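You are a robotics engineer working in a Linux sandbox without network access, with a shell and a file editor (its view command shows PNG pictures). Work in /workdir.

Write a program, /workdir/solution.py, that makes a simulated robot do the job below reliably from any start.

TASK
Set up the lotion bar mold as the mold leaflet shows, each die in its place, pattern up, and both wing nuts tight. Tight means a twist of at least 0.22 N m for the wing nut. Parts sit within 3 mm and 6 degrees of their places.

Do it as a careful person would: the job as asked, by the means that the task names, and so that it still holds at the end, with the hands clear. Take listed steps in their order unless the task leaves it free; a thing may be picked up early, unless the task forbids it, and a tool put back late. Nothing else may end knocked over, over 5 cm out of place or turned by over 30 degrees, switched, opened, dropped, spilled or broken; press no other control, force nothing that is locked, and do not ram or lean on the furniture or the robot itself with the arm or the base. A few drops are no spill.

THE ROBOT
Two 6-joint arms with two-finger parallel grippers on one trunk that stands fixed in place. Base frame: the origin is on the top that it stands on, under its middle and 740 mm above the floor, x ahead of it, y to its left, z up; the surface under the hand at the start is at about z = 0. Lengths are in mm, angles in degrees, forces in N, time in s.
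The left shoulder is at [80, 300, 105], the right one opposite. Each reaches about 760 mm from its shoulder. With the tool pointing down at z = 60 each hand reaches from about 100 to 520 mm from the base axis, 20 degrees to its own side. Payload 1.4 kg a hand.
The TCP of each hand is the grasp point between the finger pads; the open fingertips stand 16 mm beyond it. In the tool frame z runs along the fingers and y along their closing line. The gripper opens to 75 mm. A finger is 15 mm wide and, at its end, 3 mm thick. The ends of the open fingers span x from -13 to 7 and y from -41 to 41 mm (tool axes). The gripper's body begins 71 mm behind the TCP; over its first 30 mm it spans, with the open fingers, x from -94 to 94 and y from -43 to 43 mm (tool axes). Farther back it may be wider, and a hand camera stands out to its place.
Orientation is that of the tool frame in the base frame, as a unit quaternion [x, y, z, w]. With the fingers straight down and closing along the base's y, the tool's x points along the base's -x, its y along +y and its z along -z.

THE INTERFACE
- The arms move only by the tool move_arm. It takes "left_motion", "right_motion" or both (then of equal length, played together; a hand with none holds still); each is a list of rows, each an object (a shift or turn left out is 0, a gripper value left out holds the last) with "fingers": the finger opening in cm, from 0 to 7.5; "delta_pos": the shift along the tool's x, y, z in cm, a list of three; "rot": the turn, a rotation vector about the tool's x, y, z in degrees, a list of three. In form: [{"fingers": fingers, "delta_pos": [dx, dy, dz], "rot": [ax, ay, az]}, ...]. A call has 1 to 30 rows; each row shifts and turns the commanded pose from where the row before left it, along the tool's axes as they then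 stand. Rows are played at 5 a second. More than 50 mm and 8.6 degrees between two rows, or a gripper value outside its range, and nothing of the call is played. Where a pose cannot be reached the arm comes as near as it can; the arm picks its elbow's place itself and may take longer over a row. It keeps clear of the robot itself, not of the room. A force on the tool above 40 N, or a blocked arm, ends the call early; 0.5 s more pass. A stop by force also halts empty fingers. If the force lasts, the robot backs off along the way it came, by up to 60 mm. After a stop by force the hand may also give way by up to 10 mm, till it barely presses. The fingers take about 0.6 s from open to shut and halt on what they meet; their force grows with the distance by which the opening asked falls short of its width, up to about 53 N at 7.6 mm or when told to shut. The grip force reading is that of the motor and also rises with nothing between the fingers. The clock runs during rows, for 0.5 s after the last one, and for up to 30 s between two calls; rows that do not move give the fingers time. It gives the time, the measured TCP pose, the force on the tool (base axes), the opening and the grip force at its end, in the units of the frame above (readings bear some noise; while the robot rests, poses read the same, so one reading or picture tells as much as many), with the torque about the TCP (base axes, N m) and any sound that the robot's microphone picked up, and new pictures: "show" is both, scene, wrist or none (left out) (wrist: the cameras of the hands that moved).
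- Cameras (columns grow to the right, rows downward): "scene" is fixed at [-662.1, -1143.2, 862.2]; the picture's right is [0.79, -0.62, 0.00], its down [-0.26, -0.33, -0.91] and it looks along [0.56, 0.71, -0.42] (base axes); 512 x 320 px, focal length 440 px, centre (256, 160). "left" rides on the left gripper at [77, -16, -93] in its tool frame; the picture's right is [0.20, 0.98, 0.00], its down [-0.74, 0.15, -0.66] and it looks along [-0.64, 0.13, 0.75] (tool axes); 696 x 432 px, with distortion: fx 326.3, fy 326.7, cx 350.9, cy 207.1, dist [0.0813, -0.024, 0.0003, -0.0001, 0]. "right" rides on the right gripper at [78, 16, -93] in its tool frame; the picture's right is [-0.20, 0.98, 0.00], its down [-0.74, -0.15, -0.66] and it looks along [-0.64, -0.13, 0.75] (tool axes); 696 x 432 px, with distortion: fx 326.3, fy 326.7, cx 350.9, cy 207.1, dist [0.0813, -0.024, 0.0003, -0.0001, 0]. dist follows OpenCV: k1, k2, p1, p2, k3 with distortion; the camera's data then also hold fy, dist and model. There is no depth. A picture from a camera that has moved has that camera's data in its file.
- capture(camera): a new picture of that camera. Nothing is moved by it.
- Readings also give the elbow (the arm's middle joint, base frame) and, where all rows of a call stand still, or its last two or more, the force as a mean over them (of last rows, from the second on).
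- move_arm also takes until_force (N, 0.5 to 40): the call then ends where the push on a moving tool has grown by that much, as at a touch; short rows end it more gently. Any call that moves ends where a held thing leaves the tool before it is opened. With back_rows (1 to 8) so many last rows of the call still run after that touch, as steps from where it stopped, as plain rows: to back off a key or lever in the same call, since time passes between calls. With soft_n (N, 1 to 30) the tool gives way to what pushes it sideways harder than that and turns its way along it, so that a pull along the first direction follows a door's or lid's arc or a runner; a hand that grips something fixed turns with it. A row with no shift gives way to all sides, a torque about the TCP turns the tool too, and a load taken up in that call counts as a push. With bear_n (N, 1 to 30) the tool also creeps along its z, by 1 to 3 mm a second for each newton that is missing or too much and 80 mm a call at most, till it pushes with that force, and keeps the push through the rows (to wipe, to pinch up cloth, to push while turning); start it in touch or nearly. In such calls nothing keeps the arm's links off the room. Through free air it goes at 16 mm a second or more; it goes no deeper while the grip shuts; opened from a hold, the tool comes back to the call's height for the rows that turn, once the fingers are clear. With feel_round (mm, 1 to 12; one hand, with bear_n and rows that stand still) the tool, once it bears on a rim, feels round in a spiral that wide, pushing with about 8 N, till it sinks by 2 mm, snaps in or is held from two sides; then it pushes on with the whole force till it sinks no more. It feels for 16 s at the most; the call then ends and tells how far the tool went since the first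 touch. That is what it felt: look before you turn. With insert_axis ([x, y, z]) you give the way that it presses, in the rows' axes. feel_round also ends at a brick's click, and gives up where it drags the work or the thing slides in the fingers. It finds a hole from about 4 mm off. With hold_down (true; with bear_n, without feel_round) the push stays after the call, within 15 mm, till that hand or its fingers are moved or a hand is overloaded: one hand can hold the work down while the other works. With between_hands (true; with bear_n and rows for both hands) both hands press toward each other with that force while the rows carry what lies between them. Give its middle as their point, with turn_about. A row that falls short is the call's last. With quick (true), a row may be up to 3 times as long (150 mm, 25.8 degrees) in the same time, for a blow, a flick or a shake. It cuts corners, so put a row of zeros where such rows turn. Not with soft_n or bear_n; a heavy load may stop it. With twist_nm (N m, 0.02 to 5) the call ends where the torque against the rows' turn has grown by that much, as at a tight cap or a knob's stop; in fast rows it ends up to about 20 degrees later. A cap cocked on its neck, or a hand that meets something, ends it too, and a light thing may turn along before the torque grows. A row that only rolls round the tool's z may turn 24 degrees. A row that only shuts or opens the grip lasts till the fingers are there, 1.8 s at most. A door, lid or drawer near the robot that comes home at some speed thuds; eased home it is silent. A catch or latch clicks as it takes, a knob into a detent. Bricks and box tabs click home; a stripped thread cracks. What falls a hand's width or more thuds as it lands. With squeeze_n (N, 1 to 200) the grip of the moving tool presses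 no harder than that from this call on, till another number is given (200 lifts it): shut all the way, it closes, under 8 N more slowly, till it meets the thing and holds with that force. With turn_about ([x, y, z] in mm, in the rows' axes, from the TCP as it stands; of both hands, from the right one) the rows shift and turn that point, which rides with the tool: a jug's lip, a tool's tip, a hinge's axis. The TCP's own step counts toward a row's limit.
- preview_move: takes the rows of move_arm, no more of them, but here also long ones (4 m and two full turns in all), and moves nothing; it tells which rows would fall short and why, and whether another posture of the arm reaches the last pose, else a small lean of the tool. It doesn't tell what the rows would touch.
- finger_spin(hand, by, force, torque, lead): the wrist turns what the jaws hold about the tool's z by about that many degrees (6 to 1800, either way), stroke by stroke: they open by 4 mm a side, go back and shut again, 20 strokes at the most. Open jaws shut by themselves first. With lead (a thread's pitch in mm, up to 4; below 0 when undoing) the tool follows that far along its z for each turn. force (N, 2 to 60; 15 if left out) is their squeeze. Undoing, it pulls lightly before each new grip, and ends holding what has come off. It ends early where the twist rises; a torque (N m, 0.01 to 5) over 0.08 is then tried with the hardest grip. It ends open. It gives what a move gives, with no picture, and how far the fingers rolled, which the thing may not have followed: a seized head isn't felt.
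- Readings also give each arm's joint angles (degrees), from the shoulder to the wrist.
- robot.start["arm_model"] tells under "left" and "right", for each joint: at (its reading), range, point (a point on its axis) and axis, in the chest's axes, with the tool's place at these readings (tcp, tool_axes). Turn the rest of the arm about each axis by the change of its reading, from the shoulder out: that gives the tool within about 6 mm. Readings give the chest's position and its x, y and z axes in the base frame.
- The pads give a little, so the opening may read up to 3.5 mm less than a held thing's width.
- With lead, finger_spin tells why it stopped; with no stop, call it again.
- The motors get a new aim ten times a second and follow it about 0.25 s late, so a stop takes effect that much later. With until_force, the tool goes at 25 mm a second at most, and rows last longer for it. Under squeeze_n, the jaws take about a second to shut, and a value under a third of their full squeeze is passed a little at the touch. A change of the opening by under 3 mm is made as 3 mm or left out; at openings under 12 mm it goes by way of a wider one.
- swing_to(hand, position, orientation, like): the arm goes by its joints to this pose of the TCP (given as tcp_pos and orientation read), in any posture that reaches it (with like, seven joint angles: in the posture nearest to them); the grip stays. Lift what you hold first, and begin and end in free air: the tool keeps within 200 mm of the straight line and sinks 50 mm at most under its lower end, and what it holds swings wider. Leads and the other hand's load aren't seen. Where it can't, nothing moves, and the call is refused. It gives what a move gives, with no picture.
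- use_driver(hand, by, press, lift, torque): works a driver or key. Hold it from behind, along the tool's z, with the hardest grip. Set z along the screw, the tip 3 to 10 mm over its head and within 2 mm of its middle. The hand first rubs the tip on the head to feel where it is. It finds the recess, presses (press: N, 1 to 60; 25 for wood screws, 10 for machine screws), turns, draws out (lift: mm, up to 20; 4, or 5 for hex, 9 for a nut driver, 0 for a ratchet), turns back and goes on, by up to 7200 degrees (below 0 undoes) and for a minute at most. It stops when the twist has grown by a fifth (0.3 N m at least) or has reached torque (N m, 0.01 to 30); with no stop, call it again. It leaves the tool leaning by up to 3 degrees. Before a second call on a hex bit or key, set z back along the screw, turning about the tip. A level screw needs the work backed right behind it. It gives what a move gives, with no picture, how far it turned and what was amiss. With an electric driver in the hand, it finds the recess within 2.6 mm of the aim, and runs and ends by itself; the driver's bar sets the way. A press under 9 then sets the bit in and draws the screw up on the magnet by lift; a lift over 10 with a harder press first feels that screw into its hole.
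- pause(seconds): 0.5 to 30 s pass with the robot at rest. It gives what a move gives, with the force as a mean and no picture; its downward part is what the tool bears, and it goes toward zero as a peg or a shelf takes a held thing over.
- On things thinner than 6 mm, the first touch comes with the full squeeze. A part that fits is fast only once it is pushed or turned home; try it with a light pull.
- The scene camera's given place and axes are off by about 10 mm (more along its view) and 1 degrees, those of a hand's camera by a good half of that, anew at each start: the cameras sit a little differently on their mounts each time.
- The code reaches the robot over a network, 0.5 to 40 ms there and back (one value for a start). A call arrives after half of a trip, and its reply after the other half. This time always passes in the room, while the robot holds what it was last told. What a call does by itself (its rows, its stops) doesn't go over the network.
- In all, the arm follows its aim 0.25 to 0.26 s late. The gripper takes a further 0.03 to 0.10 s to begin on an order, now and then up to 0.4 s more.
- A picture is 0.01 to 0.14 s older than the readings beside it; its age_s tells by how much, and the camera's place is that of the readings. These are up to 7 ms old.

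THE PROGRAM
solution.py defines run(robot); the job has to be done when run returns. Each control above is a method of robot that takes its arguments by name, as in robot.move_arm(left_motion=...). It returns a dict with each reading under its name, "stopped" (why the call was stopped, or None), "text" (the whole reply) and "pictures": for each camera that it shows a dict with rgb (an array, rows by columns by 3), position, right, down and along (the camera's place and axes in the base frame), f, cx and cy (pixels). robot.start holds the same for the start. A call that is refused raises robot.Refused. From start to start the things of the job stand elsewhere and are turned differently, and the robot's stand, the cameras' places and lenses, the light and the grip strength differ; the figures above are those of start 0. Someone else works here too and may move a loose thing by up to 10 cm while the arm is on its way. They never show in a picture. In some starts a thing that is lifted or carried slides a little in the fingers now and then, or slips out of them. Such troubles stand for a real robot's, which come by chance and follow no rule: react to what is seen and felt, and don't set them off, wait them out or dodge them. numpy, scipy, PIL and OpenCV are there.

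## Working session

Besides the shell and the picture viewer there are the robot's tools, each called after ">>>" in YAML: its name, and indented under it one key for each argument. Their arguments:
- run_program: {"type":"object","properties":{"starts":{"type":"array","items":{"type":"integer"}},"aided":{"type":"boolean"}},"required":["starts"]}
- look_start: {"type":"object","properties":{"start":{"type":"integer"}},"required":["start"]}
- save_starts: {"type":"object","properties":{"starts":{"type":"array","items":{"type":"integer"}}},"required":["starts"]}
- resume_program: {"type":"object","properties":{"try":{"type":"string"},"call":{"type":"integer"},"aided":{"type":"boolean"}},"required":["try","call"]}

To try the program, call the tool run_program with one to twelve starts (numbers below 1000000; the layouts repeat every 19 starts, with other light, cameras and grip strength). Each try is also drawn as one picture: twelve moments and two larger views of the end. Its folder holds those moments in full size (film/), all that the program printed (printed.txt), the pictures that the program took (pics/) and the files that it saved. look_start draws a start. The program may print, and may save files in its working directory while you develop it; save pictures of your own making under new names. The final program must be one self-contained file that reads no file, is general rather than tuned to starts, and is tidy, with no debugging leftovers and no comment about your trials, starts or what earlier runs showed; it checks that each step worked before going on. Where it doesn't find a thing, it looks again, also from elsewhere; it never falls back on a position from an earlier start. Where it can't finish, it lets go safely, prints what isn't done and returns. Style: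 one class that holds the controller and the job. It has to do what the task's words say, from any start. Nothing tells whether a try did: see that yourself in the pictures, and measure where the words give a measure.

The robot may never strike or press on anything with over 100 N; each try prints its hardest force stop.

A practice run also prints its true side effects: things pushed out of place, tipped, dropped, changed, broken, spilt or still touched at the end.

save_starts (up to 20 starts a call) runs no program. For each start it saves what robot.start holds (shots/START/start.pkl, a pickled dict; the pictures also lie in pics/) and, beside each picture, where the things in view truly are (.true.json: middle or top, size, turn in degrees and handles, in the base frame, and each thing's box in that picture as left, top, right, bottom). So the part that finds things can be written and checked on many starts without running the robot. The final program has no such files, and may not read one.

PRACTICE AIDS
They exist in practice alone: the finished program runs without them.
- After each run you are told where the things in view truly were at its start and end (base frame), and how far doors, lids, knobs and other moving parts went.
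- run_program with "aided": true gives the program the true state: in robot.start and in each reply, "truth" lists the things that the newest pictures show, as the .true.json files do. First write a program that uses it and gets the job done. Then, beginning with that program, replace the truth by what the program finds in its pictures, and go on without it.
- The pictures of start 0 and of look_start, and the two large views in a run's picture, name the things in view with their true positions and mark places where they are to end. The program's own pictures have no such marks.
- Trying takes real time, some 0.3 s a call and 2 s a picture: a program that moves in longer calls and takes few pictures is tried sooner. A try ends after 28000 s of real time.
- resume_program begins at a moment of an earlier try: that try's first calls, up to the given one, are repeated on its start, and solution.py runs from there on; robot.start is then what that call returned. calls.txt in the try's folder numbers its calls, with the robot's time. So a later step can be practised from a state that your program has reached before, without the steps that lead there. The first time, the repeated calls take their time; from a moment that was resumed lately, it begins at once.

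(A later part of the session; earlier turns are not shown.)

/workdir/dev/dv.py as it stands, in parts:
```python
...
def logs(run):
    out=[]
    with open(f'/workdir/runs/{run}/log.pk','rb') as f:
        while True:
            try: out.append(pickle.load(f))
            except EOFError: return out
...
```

```bash
cd /workdir && cat src/f_nut.py src/g_run.py src/z_end.py build.sh; cat dev/hook.py dev/x1.py dev/x6.py
```

```text
    # ------------------------------------------------------------ the wing nuts

    def roll(self, angle, step, lead=0.0, **options):
        """Turns the left tool about its own z by `step` degrees a row, advancing by `lead` for each turn."""
        start, turns = self.aimed(LEFT), np.linspace(0, angle, int(abs(angle) / step) + 2)[1:]
        path = [start @ pose(z=lead * turn / 360, yaw=turn) for turn in turns]
        return self.play(LEFT, [motor_pose(LEFT, T, self.errors[LEFT]) for T in path], **options)

    def stroke(self, T, sense=1):
        """How far the left wrist can screw in (or out, for a sense of -1) from this pose, up to half a turn."""
        beyond = (angle for angle in range(-10, 181, 10) if not self.reaches(LEFT, T @ pose(yaw=sense * angle), 4))
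        return next(beyond, 190) - 10

    def twist(self):
        return self.reply['left_ft_torque'][2]

    def take_nut(self, index, sense=1):
        """Shuts the fingers on a nut on its stud, with the wrist wound back. Gives its height over the frame."""
        for attempt in range(6):
            if attempt > 2:
                self.find_plate()
            guess = max(self.ways(NUT, self.placed[index][1]), key=lambda T: self.stroke(T @ HUB_GRIP, sense))
            here, target = self.aimed(LEFT), level(guess) @ HUB_GRIP
            far = apart(here, target) > 8 or here[2, 3] > target[2, 3] + 15
            if far:
                self.travel(LEFT, self.leaned(LEFT, pose(z=25) @ target), CLEAR_OF_WINGS)
            else:
                back = self.joints_for(LEFT, here)[5] - self.joints_for(LEFT, target)[5]
                self.roll(back + wrap(yaw_of(here) - yaw_of(target) - back), 20, quick=True)
            view = self.look(LEFT)
            before = self.plate
            self.follow_plate(view)
            guess = level(self.plate @ inv(before) @ guess)
            fitted = max((fit(view, NUT, guess @ pose(yaw=turn), [3, 3, 2, 0.7, 0.7, 15], [16, 12, 8, 4, 3, 2, 2])
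                          for turn in (0, 25, -25)), key=lambda result: result.quality)
            say('  nut', round(fitted.quality, 2), (inv(self.plate) @ fitted.pose)[:3, 3], log_pose(inv(guess) @ fitted.pose)[[2, 5]], [t for t in truths(self, 'nut') if t[0][2] > 40])
            if fitted.quality < 0.45:
                continue
            seat = inv(self.plate) @ fitted.pose
            self.placed[index] = NUT, pose(*self.placed[index][1][:2, 3], seat[2, 3], yaw_of(seat))
            target = level(fitted.pose) @ HUB_GRIP
            if not self.reaches(LEFT, target, 3):
                continue
            if far:
                self.straight(LEFT, target, step=8)
            self.settle(LEFT, target, 0.8)
            self.set_fingers(LEFT, 0)
            if abs(self.gap(LEFT) - GRIPS['nut'].width) < 3:
                return seat[2, 3] - FRAME_TOP
            self.set_fingers(LEFT, CLEAR_OF_WINGS)
        raise RuntimeError('a wing nut cannot be gripped on its stud')

    def turn_nut(self, index, angle, step, lead=THREAD_PITCH, **options):
        """Screws the gripped nut in, or out for an angle below 0. Tells whether it went all the way."""
        before = yaw_of(self.tool(LEFT))
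        done = self.roll(angle, step, lead, **options)
        self.placed[index] = NUT, self.placed[index][1] @ pose(yaw=yaw_of(self.tool(LEFT)) - before)
        say('  turned', round(angle, 1), round(wrap(before - yaw_of(self.tool(LEFT))), 1), self.twist(), self.gap(LEFT), [(t[0][2], t[1]) for t in truths(self, 'nut')], [t[3] for t in truths(self, 'frame')], [t[1] for t in truths(self, 'plate')])
        return done

    def run_down(self, index):
        """Spins a nut down till it is a little above the frame, which one nut alone would tip up."""
        for _ in range(24):
            height = self.take_nut(index)
            if height > 3.2:
                angle = min(self.stroke(self.aimed(LEFT)), (height - 2.6) * 360 / THREAD_PITCH)
                press = 4 if height > 7 else 0  # helps it into the thread
                self.turn_nut(index, angle, 20, THREAD_PITCH + press, quick=True, twist_nm=0.35)
            self.set_fingers(LEFT, CLEAR_OF_WINGS)
            if height <= 3.2:
                return
        raise RuntimeError('a wing nut does not run down its thread')

    def screw_in(self, index):
        """Turns a nut in slowly till it resists, and keeps hold of it."""
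        for _ in range(10):
            self.take_nut(index)
            if not self.turn_nut(index, self.stroke(self.aimed(LEFT)), 3, twist_nm=0.35):
                return
            self.set_fingers(LEFT, CLEAR_OF_WINGS)
        raise RuntimeError('a wing nut does not come to rest')

    def back_off(self, index, angle):
        """Undoes a nut by this angle. At each grip the fingers first slide round the hub till they meet the wings."""
        while angle > 0:
            self.set_fingers(LEFT, CLEAR_OF_WINGS)
            self.take_nut(index, -1)
            turn = min(angle + WING_PLAY, self.stroke(self.aimed(LEFT), -1))
            self.turn_nut(index, -turn, 6)
            angle -= max(turn - WING_PLAY, 10)
        self.set_fingers(LEFT, CLEAR_OF_WINGS)

    def tighten(self, index):
        """Screws a nut in, then winds up the wrist step by step till it bears a firm twist at rest."""
        for _ in range(4):
            self.screw_in(index)
            twists = [0]
            for _ in range(min(25, self.stroke(self.aimed(LEFT)) // 2)):
                self.turn_nut(index, 1.5, 2)
                twists.append(self.twist())
                if twists[-1] > FULL_TWIST or sum(twist > FIRM_TWIST for twist in twists) > 7:
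                    break
            self.set_fingers(LEFT, CLEAR_OF_WINGS)
            if twists[-1] > FIRM_TWIST:
                return
        raise RuntimeError('a wing nut does not get tight')

    def clamp(self):
        """Tightens the nuts by turns. The frame rocks on the walls, so it is levelled first."""
        first, second = (index for index, (model, _) in enumerate(self.placed) if model is NUT)
        self.screw_in(second)
        self.back_off(second, 110)
        for index in first, second, first:
            say('TIGHTEN', index)
            self.tighten(index)

    # ------------------------------------------------------------ the whole job

    def put_in(self, model, seat, ledges, aside):
        """Fetches a part and seats it, starting over if it is lost or will not go in."""
        for attempts_left in range(7, -1, -1):
            new_grip = not self.held[LEFT]
            try:
                if new_grip:
                    self.set_plate()
                    self.fetch(model, seat)
                checkpoint(self, f'got{len(self.placed)}', False)
                turned, grip = self.insert(model, seat, ledges, aside)
                if self.is_seated(model, turned):
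                    self.placed.append((model, turned))
                    return
                if not self.grab(LEFT, model, self.plate @ turned, grip, GRIPS[model.kind].width):
                    self.lost = self.plate @ turned
                raise RuntimeError(f'the {model.name} does not sit in its place')
            except RuntimeError as error:
                say('TROUBLE', self.robot.n, error)
                if not attempts_left:
                    raise
                if self.held[RIGHT] or not new_grip:
                    self.let_go()
                self.find_plate()

    def let_go(self):
        """Empties both hands: on bare table if there is room, or else gently on whatever is below."""
        for hand in RIGHT, LEFT:
            with suppress(RuntimeError):
                if self.held[hand]:
                    self.lost = self.set_down(hand)
            with suppress(RuntimeError):
                if self.held[hand]:
                    self.straight(hand, pose(z=5 - self.aimed(hand)[2, 3]) @ self.aimed(hand), step=5, until_force=10)
                    self.lost = self.tool(hand)
                    self.release(hand, min(self.gap(hand) + 10, OPEN))
        self.park(RIGHT)

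    def withdraw(self):
        """Takes both hands clear of the work."""
        for hand in RIGHT, LEFT:
            with suppress(Exception):
                self.let_go()
                self.park(hand)

    def run(self):
        """Does the leaflet's steps in their order, and says what is left if one of them fails."""
        try:
            self.get_bearings()
            colours = self.read_leaflet()
            say('ORDER', colours)
            for step in self.steps(colours):
                checkpoint(self, f'at{len(self.placed)}', False); say('=====', step[0].name)
                self.put_in(*step)
                if step[0] is NUT:
                    self.run_down(len(self.placed) - 1)
            checkpoint(self, 'clamp', False)
            self.clamp()
            print('The mold is set up and both wing nuts are tight.')
        except Exception as error:  # whatever it is, the hands have to let go and withdraw
            say(_tb.format_exc())
            missing = [model.name for model, *_ in self.steps(DIES)[len(self.placed):]]
            print(f'Not done: {error}. Not in place: {", ".join(missing) or "nothing"}. The wing nuts are not tight.')
        self.withdraw()


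def run(robot):
    MoldJob(robot).run()
#!/bin/sh
cd /workdir
if [ -n "$1" ]; then cat src/[a-y]_*.py dev/hook.py "$@" > solution.py
else cat src/[a-z]_*.py | grep -vE '^\s*(say\(|state\(|checkpoint\(|if halted: say\()|# dev$' > solution.py; fi
python3 -c "import solution"

# ======== dev hooks
import pickle as _pk, time as _time
class Tap:
    """logs every call and reply"""
    def __init__(s, robot):
        s._r = robot; s.start = robot.start; s.Refused = robot.Refused; s.n = 0; s.tag = ''; s.extra = None; s.truth = []
        s.f = open('log.pk', 'wb'); s.put('start', {}, robot.start)
    def put(s, name, kw, rep):
        d = {k: v for k, v in rep.items() if k not in ('pictures', 'arm_model')}
        d['pictures'] = {c: {**p, 'rgb': cv2.imencode('.png', p['rgb'])[1]} for c, p in rep.get('pictures', {}).items() if c != 'scene'}
        d.update(call=name, kw=kw, n=s.n, tag=s.tag); _pk.dump(d, s.f); s.f.flush()
    def __getattr__(s, name):
        def f(**kw):
            rep = getattr(s._r, name)(**kw); s.n += 1; s.truth = rep.get('truth', getattr(s, 'truth', []) if 'truth' in vars(s) else []); s.put(name, kw, rep); return rep
        return f

import glob as _glob, os as _os, traceback as _tb
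np.set_printoptions(suppress=True, linewidth=200, precision=2)
_LOG = open('dev.txt', 'a') if _os.path.basename(_os.getcwd()) not in ('dev', 'workdir', 'src') else None
def say(*a):
    print(*a, file=_LOG, flush=True)
def _models():
    return {m.name: m for m in [PLATE, WALL, FRAME, DIVIDER, NUT, STUDS, *DIES.values()]}
class _P(_pk.Pickler):
    def persistent_id(s, o):
        return o.name if isinstance(o, SimpleNamespace) and hasattr(o, 'solids') else None
class _U(_pk.Unpickler):
    def persistent_load(s, n): return _models()[n]
def checkpoint(job, name, keep_views=True):
    d = {k: v for k, v in vars(job).items() if k not in ('robot', 'reply')}
    if not keep_views: d['surveys'] = {h: [] for h in d['surveys']}
    _P(open(f'ck_{job.robot.n}_{name}.pkl', 'wb')).dump((job.robot.n, d)); say('CHECKPOINT', job.robot.n, name, 't', job.reply['time'])
def upgrade(job):
    job.errors = {h: e if len(e) == 19 else np.insert(e, 8, [0, 0]) for h, e in job.errors.items()}
def restore(robot, path):
    job = MoldJob.__new__(MoldJob); job.robot = robot; robot.n, d = _U(open(_glob.glob('/workdir/runs/' + path)[0], 'rb')).load(); job.lost = None; vars(job).update(d); upgrade(job)
    job.reply = robot.pause(seconds=0.5)
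    for h in job.aim:
        d = log_pose(inv(job.aim[h]) @ read_tool(job.reply, h))
        if norm(d[3:]) > 3 or norm(d[:3]) > 8: job.aim[h] = read_tool(job.reply, h); say('aim reset', h, d)
    return job
def truths(job, name):
    return [(t['centre'], t['yaw'], t['tilt'], t['foot_top_z']) for t in job.robot.truth if name in t['name']]
def state(job, h, T=None, note=''):
    r = job.reply; t = job.tool(h)
    say(note, 'n', job.robot.n, 'pos', t[:3, 3], 'lag', (log_pose(inv(T) @ t) if T is not None else log_pose(inv(job.aimed(h)) @ t)), 'F', np.array(r[h + '_contact_force']), 'M', np.array(r[h + '_ft_torque']), 'gap', r[h + '_finger_gap'], r[h + '_grip_force'], r['stopped'] or '')
def guarded(f):
    def run(robot):
        try: f(Tap(robot))
        except Exception: say(_tb.format_exc()); print('FAILED')
    return run
def draw(view, things, name, sc=2, crop=None):
    im = cv2.resize((255 * np.clip(view.light, 0, 1) ** .42).astype(np.uint8), None, fx=sc, fy=sc, interpolation=cv2.INTER_CUBIC)
    for m, T in things:
        S = inv(view.camera) @ T
        for a in project(view, apply(S, outline(m, inv(S)[:3, 3], True)[0])):
            x, y = np.round((a + .5) * sc - .5).astype(int)
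            if x >= 0 and y >= 0: im[y:y + 2, x:x + 2] = (255, 0, 255)
    cv2.imwrite(name + '.png', im[::-1, ::-1, ::-1])
_look = MoldJob.look
def _snap_look(job, hand):
    view = _look(job, hand); view.n = job.robot.n
    if _LOG:
        d = {k: v for k, v in vars(job).items() if k in ('held', 'plate', 'placed', 'errors', 'mount', 'cast', 'nominal', 'aim')}
        d['reply'] = {k: v for k, v in job.reply.items() if k not in ('pictures', 'arm_model')}
        with open('snap.pk', 'ab') as f: _P(f).dump((job.robot.n, hand, d))
    return view
MoldJob.look = _snap_look
@guarded
def run(robot):
    MoldJob(robot).run()
    import resource; say('MB',resource.getrusage(resource.RUSAGE_SELF).ru_maxrss//1024)
@guarded
def run(robot):
    job=restore(robot,'041_start33/ck_293_got3.pkl')
    model,seat=job.steps(('yellow','pink','green'))[3][:2]
    home=job.aimed(LEFT)
    for where in ('tray',60,0),('table',),('tray',70,12),('tray',40,25),('plate',):
        try:
            if where[0]=='tray': job.travel(LEFT,job.leaned(LEFT,pose(z=where[1])@home@tilt(x=where[2])))
            elif where[0]=='table': job.travel(LEFT,polar_pose(LEFT,-65,260,120,20,30))
            else: job.travel(LEFT,max((T@inv(job.held[LEFT][1]) for T in job.ways(model,pose(0,-45,85)@level(seat,0)@tilt(x=15))),key=lambda T:joint_margin(job.joints_for(LEFT,T))))
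            job.held[LEFT]=None; job.set_fingers(LEFT,75); robot.pause(seconds=1); job.lost=job.tool(LEFT)
            job.look(LEFT); say('DROPPED',where,robot.n,truths(job,'side wall')); checkpoint(job,'drop',False)
            for k in range(2):
                try: job.find_plate(); job.fetch(model,seat); say('FETCHED',robot.n); break
                except RuntimeError as e:
                    say('TROUBLE',robot.n,e); job.let_go()
                    if k==1: raise
        except RuntimeError as e:
            say('ERROR',robot.n,e); return
```

```bash
cd /workdir && ls runs | tail -40 | tr '\n' ' '; echo; grep "TROUBLE\|STRAY" runs/04[58]_*/dev.txt | cut -c1-230; cat src/a_geo.py | sed -n 1,171p
```

```text
040_start30 040_start31 040_start32 041_start33 041_start34 041_start35 041_start36 041_start37 041_start38 041_start39 041_start41 041_start42 041_start48 042_start35 043_start33 044_start33 045_start50 045_start51 045_start52 045_start53 045_start54 045_start55 045_start56 045_start59 045_start62 045_start63 045_start64 045_start65 046_start51 047_start55 048_start51 048_start52 048_start57 048_start58 048_start60 048_start61 048_start66 048_start67 048_start68 048_start69 
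runs/045_start53/dev.txt:TROUBLE 395 the wall does not sit in its place
runs/045_start55/dev.txt:TROUBLE 697 the wing nut lies where no hand can grip it
runs/045_start55/dev.txt:TROUBLE 849 the wing nut lies where no hand can grip it
runs/045_start55/dev.txt:TROUBLE 861 the wing nut lies where no hand can grip it
runs/045_start56/dev.txt:STRAY 389 left [317.61  91.32   9.07] [ 0.03 -1.    0.08] []
runs/045_start56/dev.txt:TROUBLE 389 the wall lies where no hand can grip it
runs/045_start59/dev.txt:TROUBLE 395 the green die does not go into its place
runs/045_start64/dev.txt:TROUBLE 656 the frame has slipped out of the left hand
runs/045_start65/dev.txt:STRAY 324 left [300.68 173.75  58.09] [-0.04 -1.    0.  ] []
runs/045_start65/dev.txt:STRAY 347 left [299.93 173.14  59.84] [-0.05 -0.99  0.11] []
runs/045_start65/dev.txt:TROUBLE 403 the wall cannot be brought over its place
runs/045_start65/dev.txt:TROUBLE 421 the wall cannot be brought over its place
runs/048_start61/dev.txt:TROUBLE 341 the wall has slipped out of the left hand
runs/048_start61/dev.txt:TROUBLE 356 the wall has slipped out of the left hand
runs/048_start61/dev.txt:STRAY 366 left [244.76 443.34  13.63] [ 0.02 -0.92  0.4 ] [([231.0, 446.0, 17.0], -68.0, 107, [5.0, 29.0])]
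runs/048_start61/dev.txt:STRAY 386 left [277.06 459.67  11.55] [0.01 0.97 0.26] [([265.0, 460.0, 16.0], -68.0, 75, [5.0, 28.0])]
runs/048_start61/dev.txt:TROUBLE 442 the wall has slipped out of the left hand
runs/048_start61/dev.txt:STRAY 452 left [159.07  -3.74   7.15] [-0.01  1.    0.02] [([146.0, -2.0, 6.0], -26.0, 90, [0.0, 11.0])]
runs/048_start66/dev.txt:TROUBLE 371 the wall has slipped out of the left hand
runs/048_start66/dev.txt:STRAY 381 left [317.8  469.88  16.31] [-0.01  0.95  0.33] [([314.0, 470.0, 15.0], -84.0, 102, [5.0, 25.0])]
runs/048_start66/dev.txt:STRAY 631 left [213.63  21.57   3.03] [-0.04  1.    0.04] [([209.0, 20.0, 3.0], 158.0, 90, [0.0, 6.0])]
runs/048_start66/dev.txt:STRAY 674 left [216.15  57.41   0.53] [0.02 1.   0.02] [([211.0, 55.0, 3.0], -160.0, 90, [0.0, 6.0])]
runs/048_start68/dev.txt:TROUBLE 236 the green die has slipped out of the right hand
runs/048_start68/dev.txt:TROUBLE 357 the wall has slipped out of the left hand
runs/048_start68/dev.txt:STRAY 367 left [259.26 443.06   9.76] [-0.02  0.99  0.15] [([254.0, 439.0, 15.0], -100.0, 80, [5.0, 25.0])]
runs/048_start68/dev.txt:TROUBLE 423 there is no room to set the wall down
"""Sets up the lotion bar mold: dies, walls, dividers, clamp frame and wing nuts.

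The right hand brings the small parts within reach of the left hand, which assembles.
Everything is found with the hand cameras, by fitting box models to the pictures; the same
fits calibrate the arms, steer each part into its place and check that it sits there.
Poses are 4 x 4 matrices; lengths are in mm and angles in degrees.
"""
from collections import namedtuple
from contextlib import suppress
from functools import cache, partial
from itertools import combinations, islice, product
from types import SimpleNamespace

import cv2
import numpy as np
from numpy.linalg import inv, norm
from scipy.optimize import least_squares
from scipy.spatial.transform import Rotation

LEFT, RIGHT = 'left', 'right'
OTHER = {LEFT: RIGHT, RIGHT: LEFT}


# ---------------------------------------------------------------- poses

def pose(x=0.0, y=0.0, z=0.0, yaw=0.0):
    c, s = np.cos(np.radians(yaw)), np.sin(np.radians(yaw))
    return np.array([[c, -s, 0, x], [s, c, 0, y], [0, 0, 1, z], [0, 0, 0, 1]])


def exp_pose(step):
    """The pose of a shift and a rotation vector."""
    T = np.eye(4)
    T[:3, :3] = cv2.Rodrigues(np.radians(np.array(step[3:], float)))[0]
    T[:3, 3] = step[:3]
    return T


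def log_pose(T):
    """The shift and the rotation vector of a pose."""
    return np.r_[T[:3, 3], Rotation.from_matrix(T[:3, :3]).as_rotvec(degrees=True)]


def adjoint(T):
    """Turns a small step in the axes of T into the same step in the axes that T is given in."""
    R = T[:3, :3]
    return np.block([[R, np.radians(np.cross(T[:3, 3], R.T).T)], [np.zeros((3, 3)), R]])


def tilt(x=0.0, y=0.0):
    return exp_pose([0, 0, 0, x, y, 0])


def apply(T, points):
    return np.asarray(points, float) @ T[:3, :3].T + T[:3, 3]


def yaw_of(T):
    return np.degrees(np.arctan2(T[1, 0], T[0, 0]))


def wrap(angle, period=360):
    return (angle + period / 2) % period - period / 2


def level(T, z=None):
    """The pose with its tilt taken out, and at height z if that is given."""
    return pose(T[0, 3], T[1, 3], T[2, 3] if z is None else z, yaw_of(T))


def turned_like(T, other):
    """The pose, or the same turned half round if that is more like the other one."""
    return T @ pose(yaw=180) if T[:2, 0] @ other[:2, 0] < 0 else T


def apart(A, B):
    return norm(A[:2, 3] - B[:2, 3])


DOWN = np.diag([-1.0, 1.0, -1.0, 1.0])  # the tool with its fingers down, facing +x


# ---------------------------------------------------------------- the arms

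ARM_BASE = {LEFT: np.array([60.0, 300.0, 105.0]), RIGHT: np.array([60.0, -300.0, 105.0])}
MIRROR = {LEFT: -1, RIGHT: 1}
SHOULDER, UPPER_ARM, FOREARM, WRIST_LINK, ELBOW_BEND = 20.0, 264.0, 252.2, 74.2, np.radians(13.76)
WRIST_TO_TCP = np.array([44.4, 0.0, 166.0])
JOINT_MIN = np.array([-148.0, -88, 2, -88, 2, -118])
JOINT_MAX = np.array([173.0, 118, 175, 88, 178, 118])


def forward_kinematics(hand, joints):
    """The tool pose for these joint angles."""
    pan, lift, elbow, bend, swing, roll = np.radians(joints)
    side = MIRROR[hand]
    out = np.array([np.cos(pan), side * np.sin(pan), 0])
    across = np.array([-out[1], out[0], 0])

    def ray(angle):
        return np.sin(angle) * out + [0, 0, np.cos(angle)]

    total = lift + elbow + bend
    wrist = (ARM_BASE[hand] + SHOULDER * out + UPPER_ARM * ray(lift)
             + FOREARM * ray(lift + elbow - ELBOW_BEND) + WRIST_LINK * ray(total))
    z = np.sin(swing) * ray(total) + side * np.cos(swing) * across
    ahead = ray(total - np.pi / 2)
    x = -np.cos(roll) * ahead - side * np.sin(roll) * np.cross(z, ahead)
    T = np.eye(4)
    T[:3, :3] = np.c_[x, np.cross(z, x), z]
    T[:3, 3] = wrist + T[:3, :3] @ WRIST_TO_TCP
    return T


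def inverse_kinematics(hand, T):
    """Joint angles for a tool pose; beyond reach the elbow comes out straight."""
    side = MIRROR[hand]
    wrist = apply(T, -WRIST_TO_TCP) - ARM_BASE[hand]
    pan = np.arctan2(wrist[1], wrist[0])
    out = np.array([np.cos(pan), np.sin(pan), 0])
    x, z = T[:3, 0], T[:3, 2]
    total = np.arctan2(z @ out, z[2]) % (2 * np.pi)
    swing = np.arccos(np.clip(side * (z[1] * out[0] - z[0] * out[1]), -1, 1))
    r = norm(wrist[:2]) - SHOULDER - WRIST_LINK * np.sin(total)
    h = wrist[2] - WRIST_LINK * np.cos(total)
    fold = np.arccos(np.clip((r * r + h * h - UPPER_ARM ** 2 - FOREARM ** 2) / (2 * UPPER_ARM * FOREARM), -1, 1))
    lift = np.arctan2(r, h) - np.arctan2(FOREARM * np.sin(fold), UPPER_ARM + FOREARM * np.cos(fold))
    elbow = fold + ELBOW_BEND
    ahead = -np.cos(total) * out + [0, 0, np.sin(total)]
    roll = np.arctan2(np.cross(x, ahead) @ z, -ahead @ x)
    return np.degrees([side * pan, lift, elbow, total - lift - elbow, swing, side * roll])


def joint_margin(joints):
    """Degrees left to the nearest joint limit or to a stretched elbow."""
    return min((joints - JOINT_MIN).min(), (JOINT_MAX - joints).min(), joints[2] - 25)


# How large an arm's errors may be: joint zeros, sag of two joints, place and tilt of its foot, camera mount.
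ERROR_SPREAD = np.array([1.5, 1.5, 1.5, 2.5, 2, 2.5, 0.7, 0.7, 0.1, 0.1, 5, 0.5, 0.5, 0.4, 0.2, 0.5, 0.25, 0.25, 0.25])


def true_pose(hand, read, errors):
    """Where the tool is when its pose is read as `read`."""
    joints = inverse_kinematics(hand, read)
    upper = UPPER_ARM * np.sin(np.radians(joints[1])) - 60
    fore = FOREARM * np.sin(np.radians(joints[1] + joints[2]) - ELBOW_BEND) - 220
    sag = [0, errors[6] * (upper + 0.6 * fore) / 300, errors[7] * fore / 500, 0, 0, 0]
    foot = pose(*ARM_BASE[hand][:2]) @ exp_pose([*errors[8:13], 0]) @ pose(*-ARM_BASE[hand][:2])
    return foot @ forward_kinematics(hand, joints + errors[:6] + sag) @ inv(forward_kinematics(hand, joints)) @ read


def motor_pose(hand, T, errors):
    """The pose to ask for so that the tool truly comes to T."""
    read = T
    for _ in range(3):
        read = T @ inv(true_pose(hand, read, errors)) @ read
    return read


def polar_pose(hand, azimuth, radius, z, pitch=0.0, roll=0.0):
    """A tool pose told from the foot of the arm; pitch tips the fingers outward."""
    return (pose(*ARM_BASE[hand][:2], 0, azimuth) @ pose(radius, 0, z) @ tilt(y=-pitch)
            @ pose(yaw=roll) @ DOWN)


def bearing(hand, T):
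    """Azimuth and radius of a pose, told from the foot of the arm."""
    x, y = T[:2, 3] - ARM_BASE[hand][:2]
    return np.degrees(np.arctan2(y, x)), np.hypot(x, y)
```

```bash
cd /workdir && awk '/TROUBLE 357/,/TROUBLE 423/' runs/048_start68/dev.txt | cut -c1-220 | head -90; cat dev/m4.py; cat dev/tr.py; cat dev/rp.py
```

```text
TROUBLE 357 the wall has slipped out of the left hand
   plate 1.0 1.0 0.52 [ 0.02  0.04  0.04 -0.12  0.03  0.02] plate
   locate [np.float64(0.21), np.float64(0.92), np.float64(0.67), np.float64(0.64), np.float64(0.63)]
STRAY 367 left [259.26 443.06   9.76] [-0.02  0.99  0.15] [([254.0, 439.0, 15.0], -100.0, 80, [5.0, 25.0])]
  tumble 1 [ 0.    0.15 -0.99] [ 0.02  0.   -1.  ] [ 0.  1. -0.] 46
lowered 3.0 n 376 pos [261.72 443.7   25.21] lag [-1.07 -0.16 -3.11  0.08 -0.19  0.08] F [-0.6  2.   9.7] M [-0.05 -0.33  0.06] gap 68.8 0.1 
grabbed n 378 pos [261.21 444.09  24.89] lag [-1.37  0.36 -2.7  -0.1   0.25 -0.05] F [1.8 1.2 3.2] M [ 0.05  0.06 -0.01] gap 45.5 59.8 
   held sought
   held fresh 0.36 0.54 [ 4.95 -0.04  0.2   0.17  4.11  0.4 ] 45.5
   held sought
   held  0.43 0.31 [ 0.06  0.56  1.88 -0.05 -0.66  1.33] 45.5
  pass 0.72 [-23.07   2.02   0.06  -6.25   4.88  -0.73]
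taken n 388 pos [160.28 -13.15 178.31] lag [-0.24  0.07 -0.04  0.05  0.26  0.04] F [ 0.  -0.2  0.6] M [-0.03 -0.02 -0.07] gap 10.2 59.8 
   held sought
   held fresh 0.4 0.5 [ 1.83  0.16 -0.18  0.11  0.14  0.22] 10.2
   held sought
   held  0.4 0.44 [-0.16  0.34 -2.04  0.01 -6.45  0.45] 10.2
   footprint 21 3.5625
lowered 3.2 n 399 pos [ 174.25 -108.3    54.6 ] lag [  0.54   0.04 -12.6    0.21  -0.02  -0.05] F [ 0.2  1.9 10.6] M [-0.39  0.13  0.  ] gap 10.2 59.9 
   held sought
   held  0.49 0.29 [-0.   -0.16  7.52  0.35 -5.39 -0.15] 10.2
   footprint 20 0.0
lowered 2.9 n 410 pos [169.33  -3.2   54.98] lag [  0.34   0.38 -12.98   0.25   0.27   0.07] F [-1.7  5.8 16.9] M [-0.69  0.08 -0.06] gap 10.2 59.8 
   held sought
   held  0.44 0.25 [-0.02  0.17  5.26  0.01  3.36  0.41] 10.2
   footprint 21 3.3216758
lowered 4.1 n 422 pos [203.92 -97.07  51.63] lag [ 1.96  0.86 -9.63  0.08  0.86 -0.13] F [-3.3 -1.1 11.2] M [-0.1  -0.2  -0.02] gap 10.2 60.1 
TROUBLE 423 there is no room to set the wall down
from rp import *
import rp
rp.say=lambda *a:None
run='048_start68';ims=[]
L={d['n']:d for d in logs(run) if 360<=d['n']<=400}
for s in snaps(run):
    if 364<=s[0]<=397:
        job,h,v=replay(run,s)
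        im=show(v,(),1,job.in_hand(h,v))[::-1,::-1].copy(); cv2.putText(im,f'{s[0]} {h}',(5,25),0,.8,(255,255,0),2); ims.append(cv2.resize(im,None,fx=.72,fy=.72,interpolation=cv2.INTER_AREA))
        print(s[0],h,[(t['centre'],t['yaw'],t['tilt'],t['foot_top_z']) for t in L[s[0]].get('truth',[]) if 'side wall' in t['name']], job.tool(h)[:3,3])
ims+=[0*ims[0]]*(-len(ims)%3)
cv2.imwrite('/workdir/g.png',np.vstack([np.hstack(ims[k:k+3]) for k in range(0,len(ims),3)])[...,::-1])
# truth trace: tr.py run name n0 n1
from rp import *
run,name,a,b=sys.argv[1],sys.argv[2],int(sys.argv[3]),int(sys.argv[4]); last=None;P=None
for d in logs(run):
    for t in d.get('truth',[]):
        if t['name']=='mold plate': P=pose(*t['centre'][:2],17,t['yaw']); pt=t['tilt']
    if a<=d['n']<=b and d['call']!='capture':
        h='right' if 'right_motion' in d['kw'] else 'left'
        ts=[(apply(inv(P),t['centre']).round(1).tolist(),wrap(t['yaw']-yaw_of(P)).round(),t['tilt'],t['foot_top_z']) for t in d.get('truth',[]) if name in t['name'] and norm(np.subtract(t['centre'],d[h+'_tcp_pos']))<float(sys.argv[5] if len(sys.argv)>5 else 130)]
        print(d['n'],h[0],d[h+'_tcp_pos'],'F',d[h+'_contact_force'],'g',d[h+'_finger_gap'],'P',P[:2,3],round(yaw_of(P)),str(ts).replace('np.float64',''),(d['stopped'] or '')[-60:] and 'STOP')
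import glob,os
os.chdir('/workdir/dev')
exec(''.join(open(f).read() for f in sorted(glob.glob('/workdir/src/[a-y]_*.py')))+open('hook.py').read())
from dv import *
def snaps(run):
    out=[]
    with open(f'/workdir/runs/{run}/snap.pk','rb') as f:
        while True:
            try: out.append(_U(f).load())
            except EOFError: return out
_L={}
def replay(run,s):
    n,h,d=s
    if run not in _L: _L.clear(); _L[run]={x['n']:x for x in logs(run) if x['call']=='capture'}
    job=MoldJob.__new__(MoldJob); vars(job).update(d); job.held=dict(job.held); job.lost=None; upgrade(job); rep=dec(_L[run][n])
    job.robot=SimpleNamespace(capture=lambda camera:rep,n=n,truth=rep.get('truth',[])); return job,h,job.look(h)
def show(v,fits=(),sc=1,models=(),g=.42):
    im=cv2.resize((255*np.clip(v.light,0,1)**g).astype(np.uint8),None,fx=sc,fy=sc,interpolation=cv2.INTER_CUBIC)
    def dot(a,c):
        x,y=np.round((a+.5)*sc-.5).astype(int)
        if x>=0 and y>=0: im[y:y+2,x:x+2]=c
    for m,T in models:
        S=inv(v.camera)@T
        for a in project(v,apply(S,outline(m,inv(S)[:3,3])[0])): dot(a,(255,0,255))
    for f in fits:
        if hasattr(f,'dbg'):
            for a,s,e in zip(*f.dbg): dot(a,(0,0,255) if s<=0 else (0,255,0) if abs(e)<.5 else (255,255,0) if abs(e)<1 else (255,0,0))
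    return im
def crop(im,v,T,sc,w,h,at=(0,0,0)):
    u=(project(v,apply(inv(v.camera)@T,at))*sc).astype(int); return cv2.copyMakeBorder(im,h,h,w,w,0)[u[1]:u[1]+2*h,u[0]:u[0]+2*w]
FITS=[]
_fit=fit
def fit(*a,**k):
    r=_fit(*a,**k); FITS.append(r); return r
def load(p):
    job=MoldJob.__new__(MoldJob); job.lost=None; vars(job).update(_U(open(glob.glob('/workdir/runs/'+p)[0],'rb')).load()[1]); upgrade(job); return job
```

```bash
cd /workdir/dev && python3 - <<'E'
from rp import *
for d in logs('048_start68'):
    if 350<=d['n']<=392:
        h='right' if 'right_motion' in d['kw'] or d['kw'].get('camera')=='right' else 'left'
        print(d['n'],d['call'],h,d.get(h+'_tcp_pos'),d.get(h+'_finger_gap'),[(t['centre'],t['yaw'],t['tilt'],t['foot_top_z']) for t in d.get('truth',[]) if 'side wall' in t['name']], (d.get('stopped') or '')[:60])
E
python3 m4.py
```

```text
350 move_arm left [289.4, 394.4, 48.1] 36.0 [([315.0, 153.0, 34.0], -123.0, 0, [11.0, 57.0]), ([293.0, 442.0, 28.0], -102.0, 0, [5.0, 51.0])] 
351 move_arm left [288.5, 396.2, 49.6] 36.0 [([315.0, 153.0, 34.0], -123.0, 0, [11.0, 57.0]), ([293.0, 442.0, 28.0], -102.0, 0, [5.0, 51.0])] 
352 move_arm left [289.3, 395.6, 51.5] 36.0 [([315.0, 153.0, 34.0], -123.0, 0, [11.0, 57.0]), ([293.0, 442.0, 28.0], -102.0, 0, [5.0, 51.0])] 
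353 move_arm left [288.8, 395.3, 52.3] 10.2 [([315.0, 153.0, 34.0], -123.0, 0, [11.0, 57.0]), ([293.0, 442.0, 28.0], -102.0, 1, [5.0, 51.0])] 
354 capture left None None [([315.0, 153.0, 34.0], -123.0, 0, [11.0, 57.0]), ([293.0, 442.0, 28.0], -102.0, 1, [5.0, 51.0])] 
355 move_arm left [289.1, 394.3, 67.6] 10.2 [([315.0, 153.0, 34.0], -123.0, 0, [11.0, 57.0]), ([294.0, 441.0, 43.0], -103.0, 1, [20.0, 67.0])] 
356 capture left None None [([315.0, 153.0, 34.0], -123.0, 0, [11.0, 57.0]), ([294.0, 441.0, 43.0], -103.0, 1, [20.0, 67.0])] 
357 move_arm left [290.8, 393.7, 144.4] 0.0 [([315.0, 153.0, 34.0], -123.0, 0, [11.0, 57.0]), ([254.0, 439.0, 15.0], -100.0, 80, [5.0, 25.0])] stopped in row 4 (left hand): the held thing left the tool; 
358 move_arm left [316.3, 150.9, 150.0] 0.0 [([315.0, 153.0, 34.0], -123.0, 0, [11.0, 57.0]), ([254.0, 439.0, 15.0], -100.0, 80, [5.0, 25.0])] 
359 capture left None None [([315.0, 153.0, 34.0], -123.0, 0, [11.0, 57.0]), ([254.0, 439.0, 15.0], -100.0, 80, [5.0, 25.0])] 
360 move_arm left [256.9, 377.5, 171.4] 75.0 [([315.0, 153.0, 34.0], -123.0, 0, [11.0, 57.0]), ([254.0, 439.0, 15.0], -100.0, 80, [5.0, 25.0])] 
361 capture left None None [([315.0, 153.0, 34.0], -123.0, 0, [11.0, 57.0]), ([254.0, 439.0, 15.0], -100.0, 80, [5.0, 25.0])] 
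362 move_arm left [225.9, 410.3, 171.3] 75.0 [([315.0, 153.0, 34.0], -123.0, 0, [11.0, 57.0]), ([254.0, 439.0, 15.0], -100.0, 80, [5.0, 25.0])] 
363 capture left None None [([315.0, 153.0, 34.0], -123.0, 0, [11.0, 57.0]), ([254.0, 439.0, 15.0], -100.0, 80, [5.0, 25.0])] 
364 move_arm left [231.0, 408.7, 171.3] 75.0 [([315.0, 153.0, 34.0], -123.0, 0, [11.0, 57.0]), ([254.0, 439.0, 15.0], -100.0, 80, [5.0, 25.0])] 
365 capture left None None [([315.0, 153.0, 34.0], -123.0, 0, [11.0, 57.0]), ([254.0, 439.0, 15.0], -100.0, 80, [5.0, 25.0])] 
366 move_arm left [233.6, 413.3, 171.1] 75.0 [([315.0, 153.0, 34.0], -123.0, 0, [11.0, 57.0]), ([254.0, 439.0, 15.0], -100.0, 80, [5.0, 25.0])] 
367 capture left None None [([315.0, 153.0, 34.0], -123.0, 0, [11.0, 57.0]), ([254.0, 439.0, 15.0], -100.0, 80, [5.0, 25.0])] 
368 move_arm left [262.0, 439.2, 118.8] 69.0 [([315.0, 153.0, 34.0], -123.0, 0, [11.0, 57.0]), ([254.0, 439.0, 15.0], -100.0, 80, [5.0, 25.0])] 
369 move_arm left [261.8, 439.1, 68.9] 69.0 [([315.0, 153.0, 34.0], -123.0, 0, [11.0, 57.0]), ([249.0, 409.0, 11.0], -102.0, 90, [5.0, 16.0])] 
370 move_arm left [261.6, 439.2, 37.5] 69.0 [([315.0, 153.0, 34.0], -123.0, 0, [11.0, 57.0]), ([249.0, 409.0, 11.0], -102.0, 90, [5.0, 16.0])] 
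371 move_arm left [261.5, 440.0, 36.5] 69.0 [([315.0, 153.0, 34.0], -123.0, 0, [11.0, 57.0]), ([249.0, 409.0, 11.0], -102.0, 90, [5.0, 16.0])] 
372 move_arm left [261.8, 440.4, 33.4] 69.0 [([315.0, 153.0, 34.0], -123.0, 0, [11.0, 57.0]), ([249.0, 409.0, 11.0], -102.0, 90, [5.0, 16.0])] 
373 move_arm left [261.7, 440.0, 30.3] 69.0 [([315.0, 153.0, 34.0], -123.0, 0, [11.0, 57.0]), ([249.0, 409.0, 11.0], -102.0, 90, [5.0, 16.0])] 
374 move_arm left [261.5, 440.6, 28.3] 69.0 [([315.0, 153.0, 34.0], -123.0, 0, [11.0, 57.0]), ([249.0, 409.0, 11.0], -102.0, 90, [5.0, 16.0])] 
375 move_arm left [262.5, 440.6, 26.7] 69.0 [([315.0, 153.0, 34.0], -123.0, 0, [11.0, 57.0]), ([249.0, 409.0, 11.0], -102.0, 90, [5.0, 16.0])] 
376 move_arm left [262.7, 440.8, 25.9] 68.8 [([315.0, 153.0, 34.0], -123.0, 0, [11.0, 57.0]), ([249.0, 409.0, 11.0], -102.0, 90, [5.0, 16.0])] 
377 move_arm left [262.4, 440.6, 26.4] 69.0 [([315.0, 153.0, 34.0], -123.0, 0, [11.0, 57.0]), ([249.0, 409.0, 11.0], -102.0, 90, [5.0, 16.0])] 
378 move_arm left [262.2, 441.2, 25.6] 45.5 [([315.0, 153.0, 34.0], -123.0, 0, [11.0, 57.0]), ([248.0, 409.0, 11.0], -102.0, 90, [5.0, 16.0])] 
379 move_arm left [263.0, 441.2, 68.2] 45.5 [([315.0, 153.0, 34.0], -123.0, 0, [11.0, 57.0]), ([249.0, 410.0, 52.0], -102.0, 90, [47.0, 58.0])] 
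380 capture left None None [([315.0, 153.0, 34.0], -123.0, 0, [11.0, 57.0]), ([249.0, 410.0, 52.0], -102.0, 90, [47.0, 58.0])] 
381 move_arm left [263.7, 441.2, 122.7] 45.5 [([315.0, 153.0, 34.0], -123.0, 0, [11.0, 57.0]), ([250.0, 410.0, 107.0], -102.0, 90, [101.0, 112.0])] 
382 move_arm left [248.5, 9.3, 168.2] 45.5 [([315.0, 153.0, 34.0], -123.0, 0, [11.0, 57.0]), ([213.0, -3.0, 154.0], 179.0, 142, [130.0, 178.0])] 
383 capture left None None [([315.0, 153.0, 34.0], -123.0, 0, [11.0, 57.0]), ([213.0, -3.0, 154.0], 179.0, 142, [130.0, 178.0])] 
384 move_arm right [160.3, -40.5, 212.7] 44.8 [([315.0, 153.0, 34.0], -123.0, 0, [11.0, 57.0]), ([213.0, -3.0, 154.0], 179.0, 142, [130.0, 178.0])] 
385 capture right None None [([315.0, 153.0, 34.0], -123.0, 0, [11.0, 57.0]), ([213.0, -3.0, 154.0], 179.0, 142, [130.0, 178.0])] 
386 move_arm right [139.3, -4.7, 189.8] 44.8 [([315.0, 153.0, 34.0], -123.0, 0, [11.0, 57.0]), ([213.0, -3.0, 154.0], 179.0, 142, [130.0, 178.0])] 
387 move_arm right [142.3, -4.4, 190.5] 44.8 [([315.0, 153.0, 34.0], -123.0, 0, [11.0, 57.0]), ([213.0, -3.0, 154.0], 179.0, 142, [130.0, 178.0])] 
388 move_arm right [141.9, -4.4, 190.4] 10.2 [([315.0, 153.0, 34.0], -123.0, 0, [11.0, 57.0]), ([213.0, -3.0, 154.0], 179.0, 142, [130.0, 179.0])] 
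389 move_arm left [249.3, 9.1, 168.8] 74.5 [([315.0, 153.0, 34.0], -123.0, 0, [11.0, 57.0]), ([213.0, -3.0, 154.0], 180.0, 142, [130.0, 179.0])] 
390 move_arm left [249.3, 26.4, 187.7] 74.5 [([315.0, 153.0, 34.0], -123.0, 0, [11.0, 57.0]), ([213.0, -3.0, 154.0], 180.0, 142, [130.0, 179.0])] 
391 move_arm left [284.8, 334.2, 150.0] 74.5 [([315.0, 153.0, 34.0], -123.0, 0, [11.0, 57.0]), ([213.0, -3.0, 154.0], 180.0, 142, [130.0, 179.0])] 
392 capture right None None [([315.0, 153.0, 34.0], -123.0, 0, [11.0, 57.0]), ([213.0, -3.0, 154.0], 180.0, 142, [130.0, 179.0])] 
365 left [([315.0, 153.0, 34.0], -123.0, 0, [11.0, 57.0]), ([254.0, 439.0, 15.0], -100.0, 80, [5.0, 25.0])] [230.42 414.45 169.92]
367 left [([315.0, 153.0, 34.0], -123.0, 0, [11.0, 57.0]), ([254.0, 439.0, 15.0], -100.0, 80, [5.0, 25.0])] [231.09 414.68 170.21]
380 left [([315.0, 153.0, 34.0], -123.0, 0, [11.0, 57.0]), ([249.0, 410.0, 52.0], -102.0, 90, [47.0, 58.0])] [261.6  444.15  67.46]
383 left [([315.0, 153.0, 34.0], -123.0, 0, [11.0, 57.0]), ([213.0, -3.0, 154.0], 179.0, 142, [130.0, 178.0])] [248.74  11.05 167.59]
385 right [([315.0, 153.0, 34.0], -123.0, 0, [11.0, 57.0]), ([213.0, -3.0, 154.0], 179.0, 142, [130.0, 178.0])] [177.88 -46.2  199.37]
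392 right [([315.0, 153.0, 34.0], -123.0, 0, [11.0, 57.0]), ([213.0, -3.0, 154.0], 180.0, 142, [130.0, 179.0])] [160.27 -13.18 178.12]
395 right [([315.0, 153.0, 34.0], -123.0, 0, [11.0, 57.0]), ([173.0, -53.0, 72.0], -95.0, 175, [42.0, 102.0])] [ 172.74 -107.91   96.71]
```

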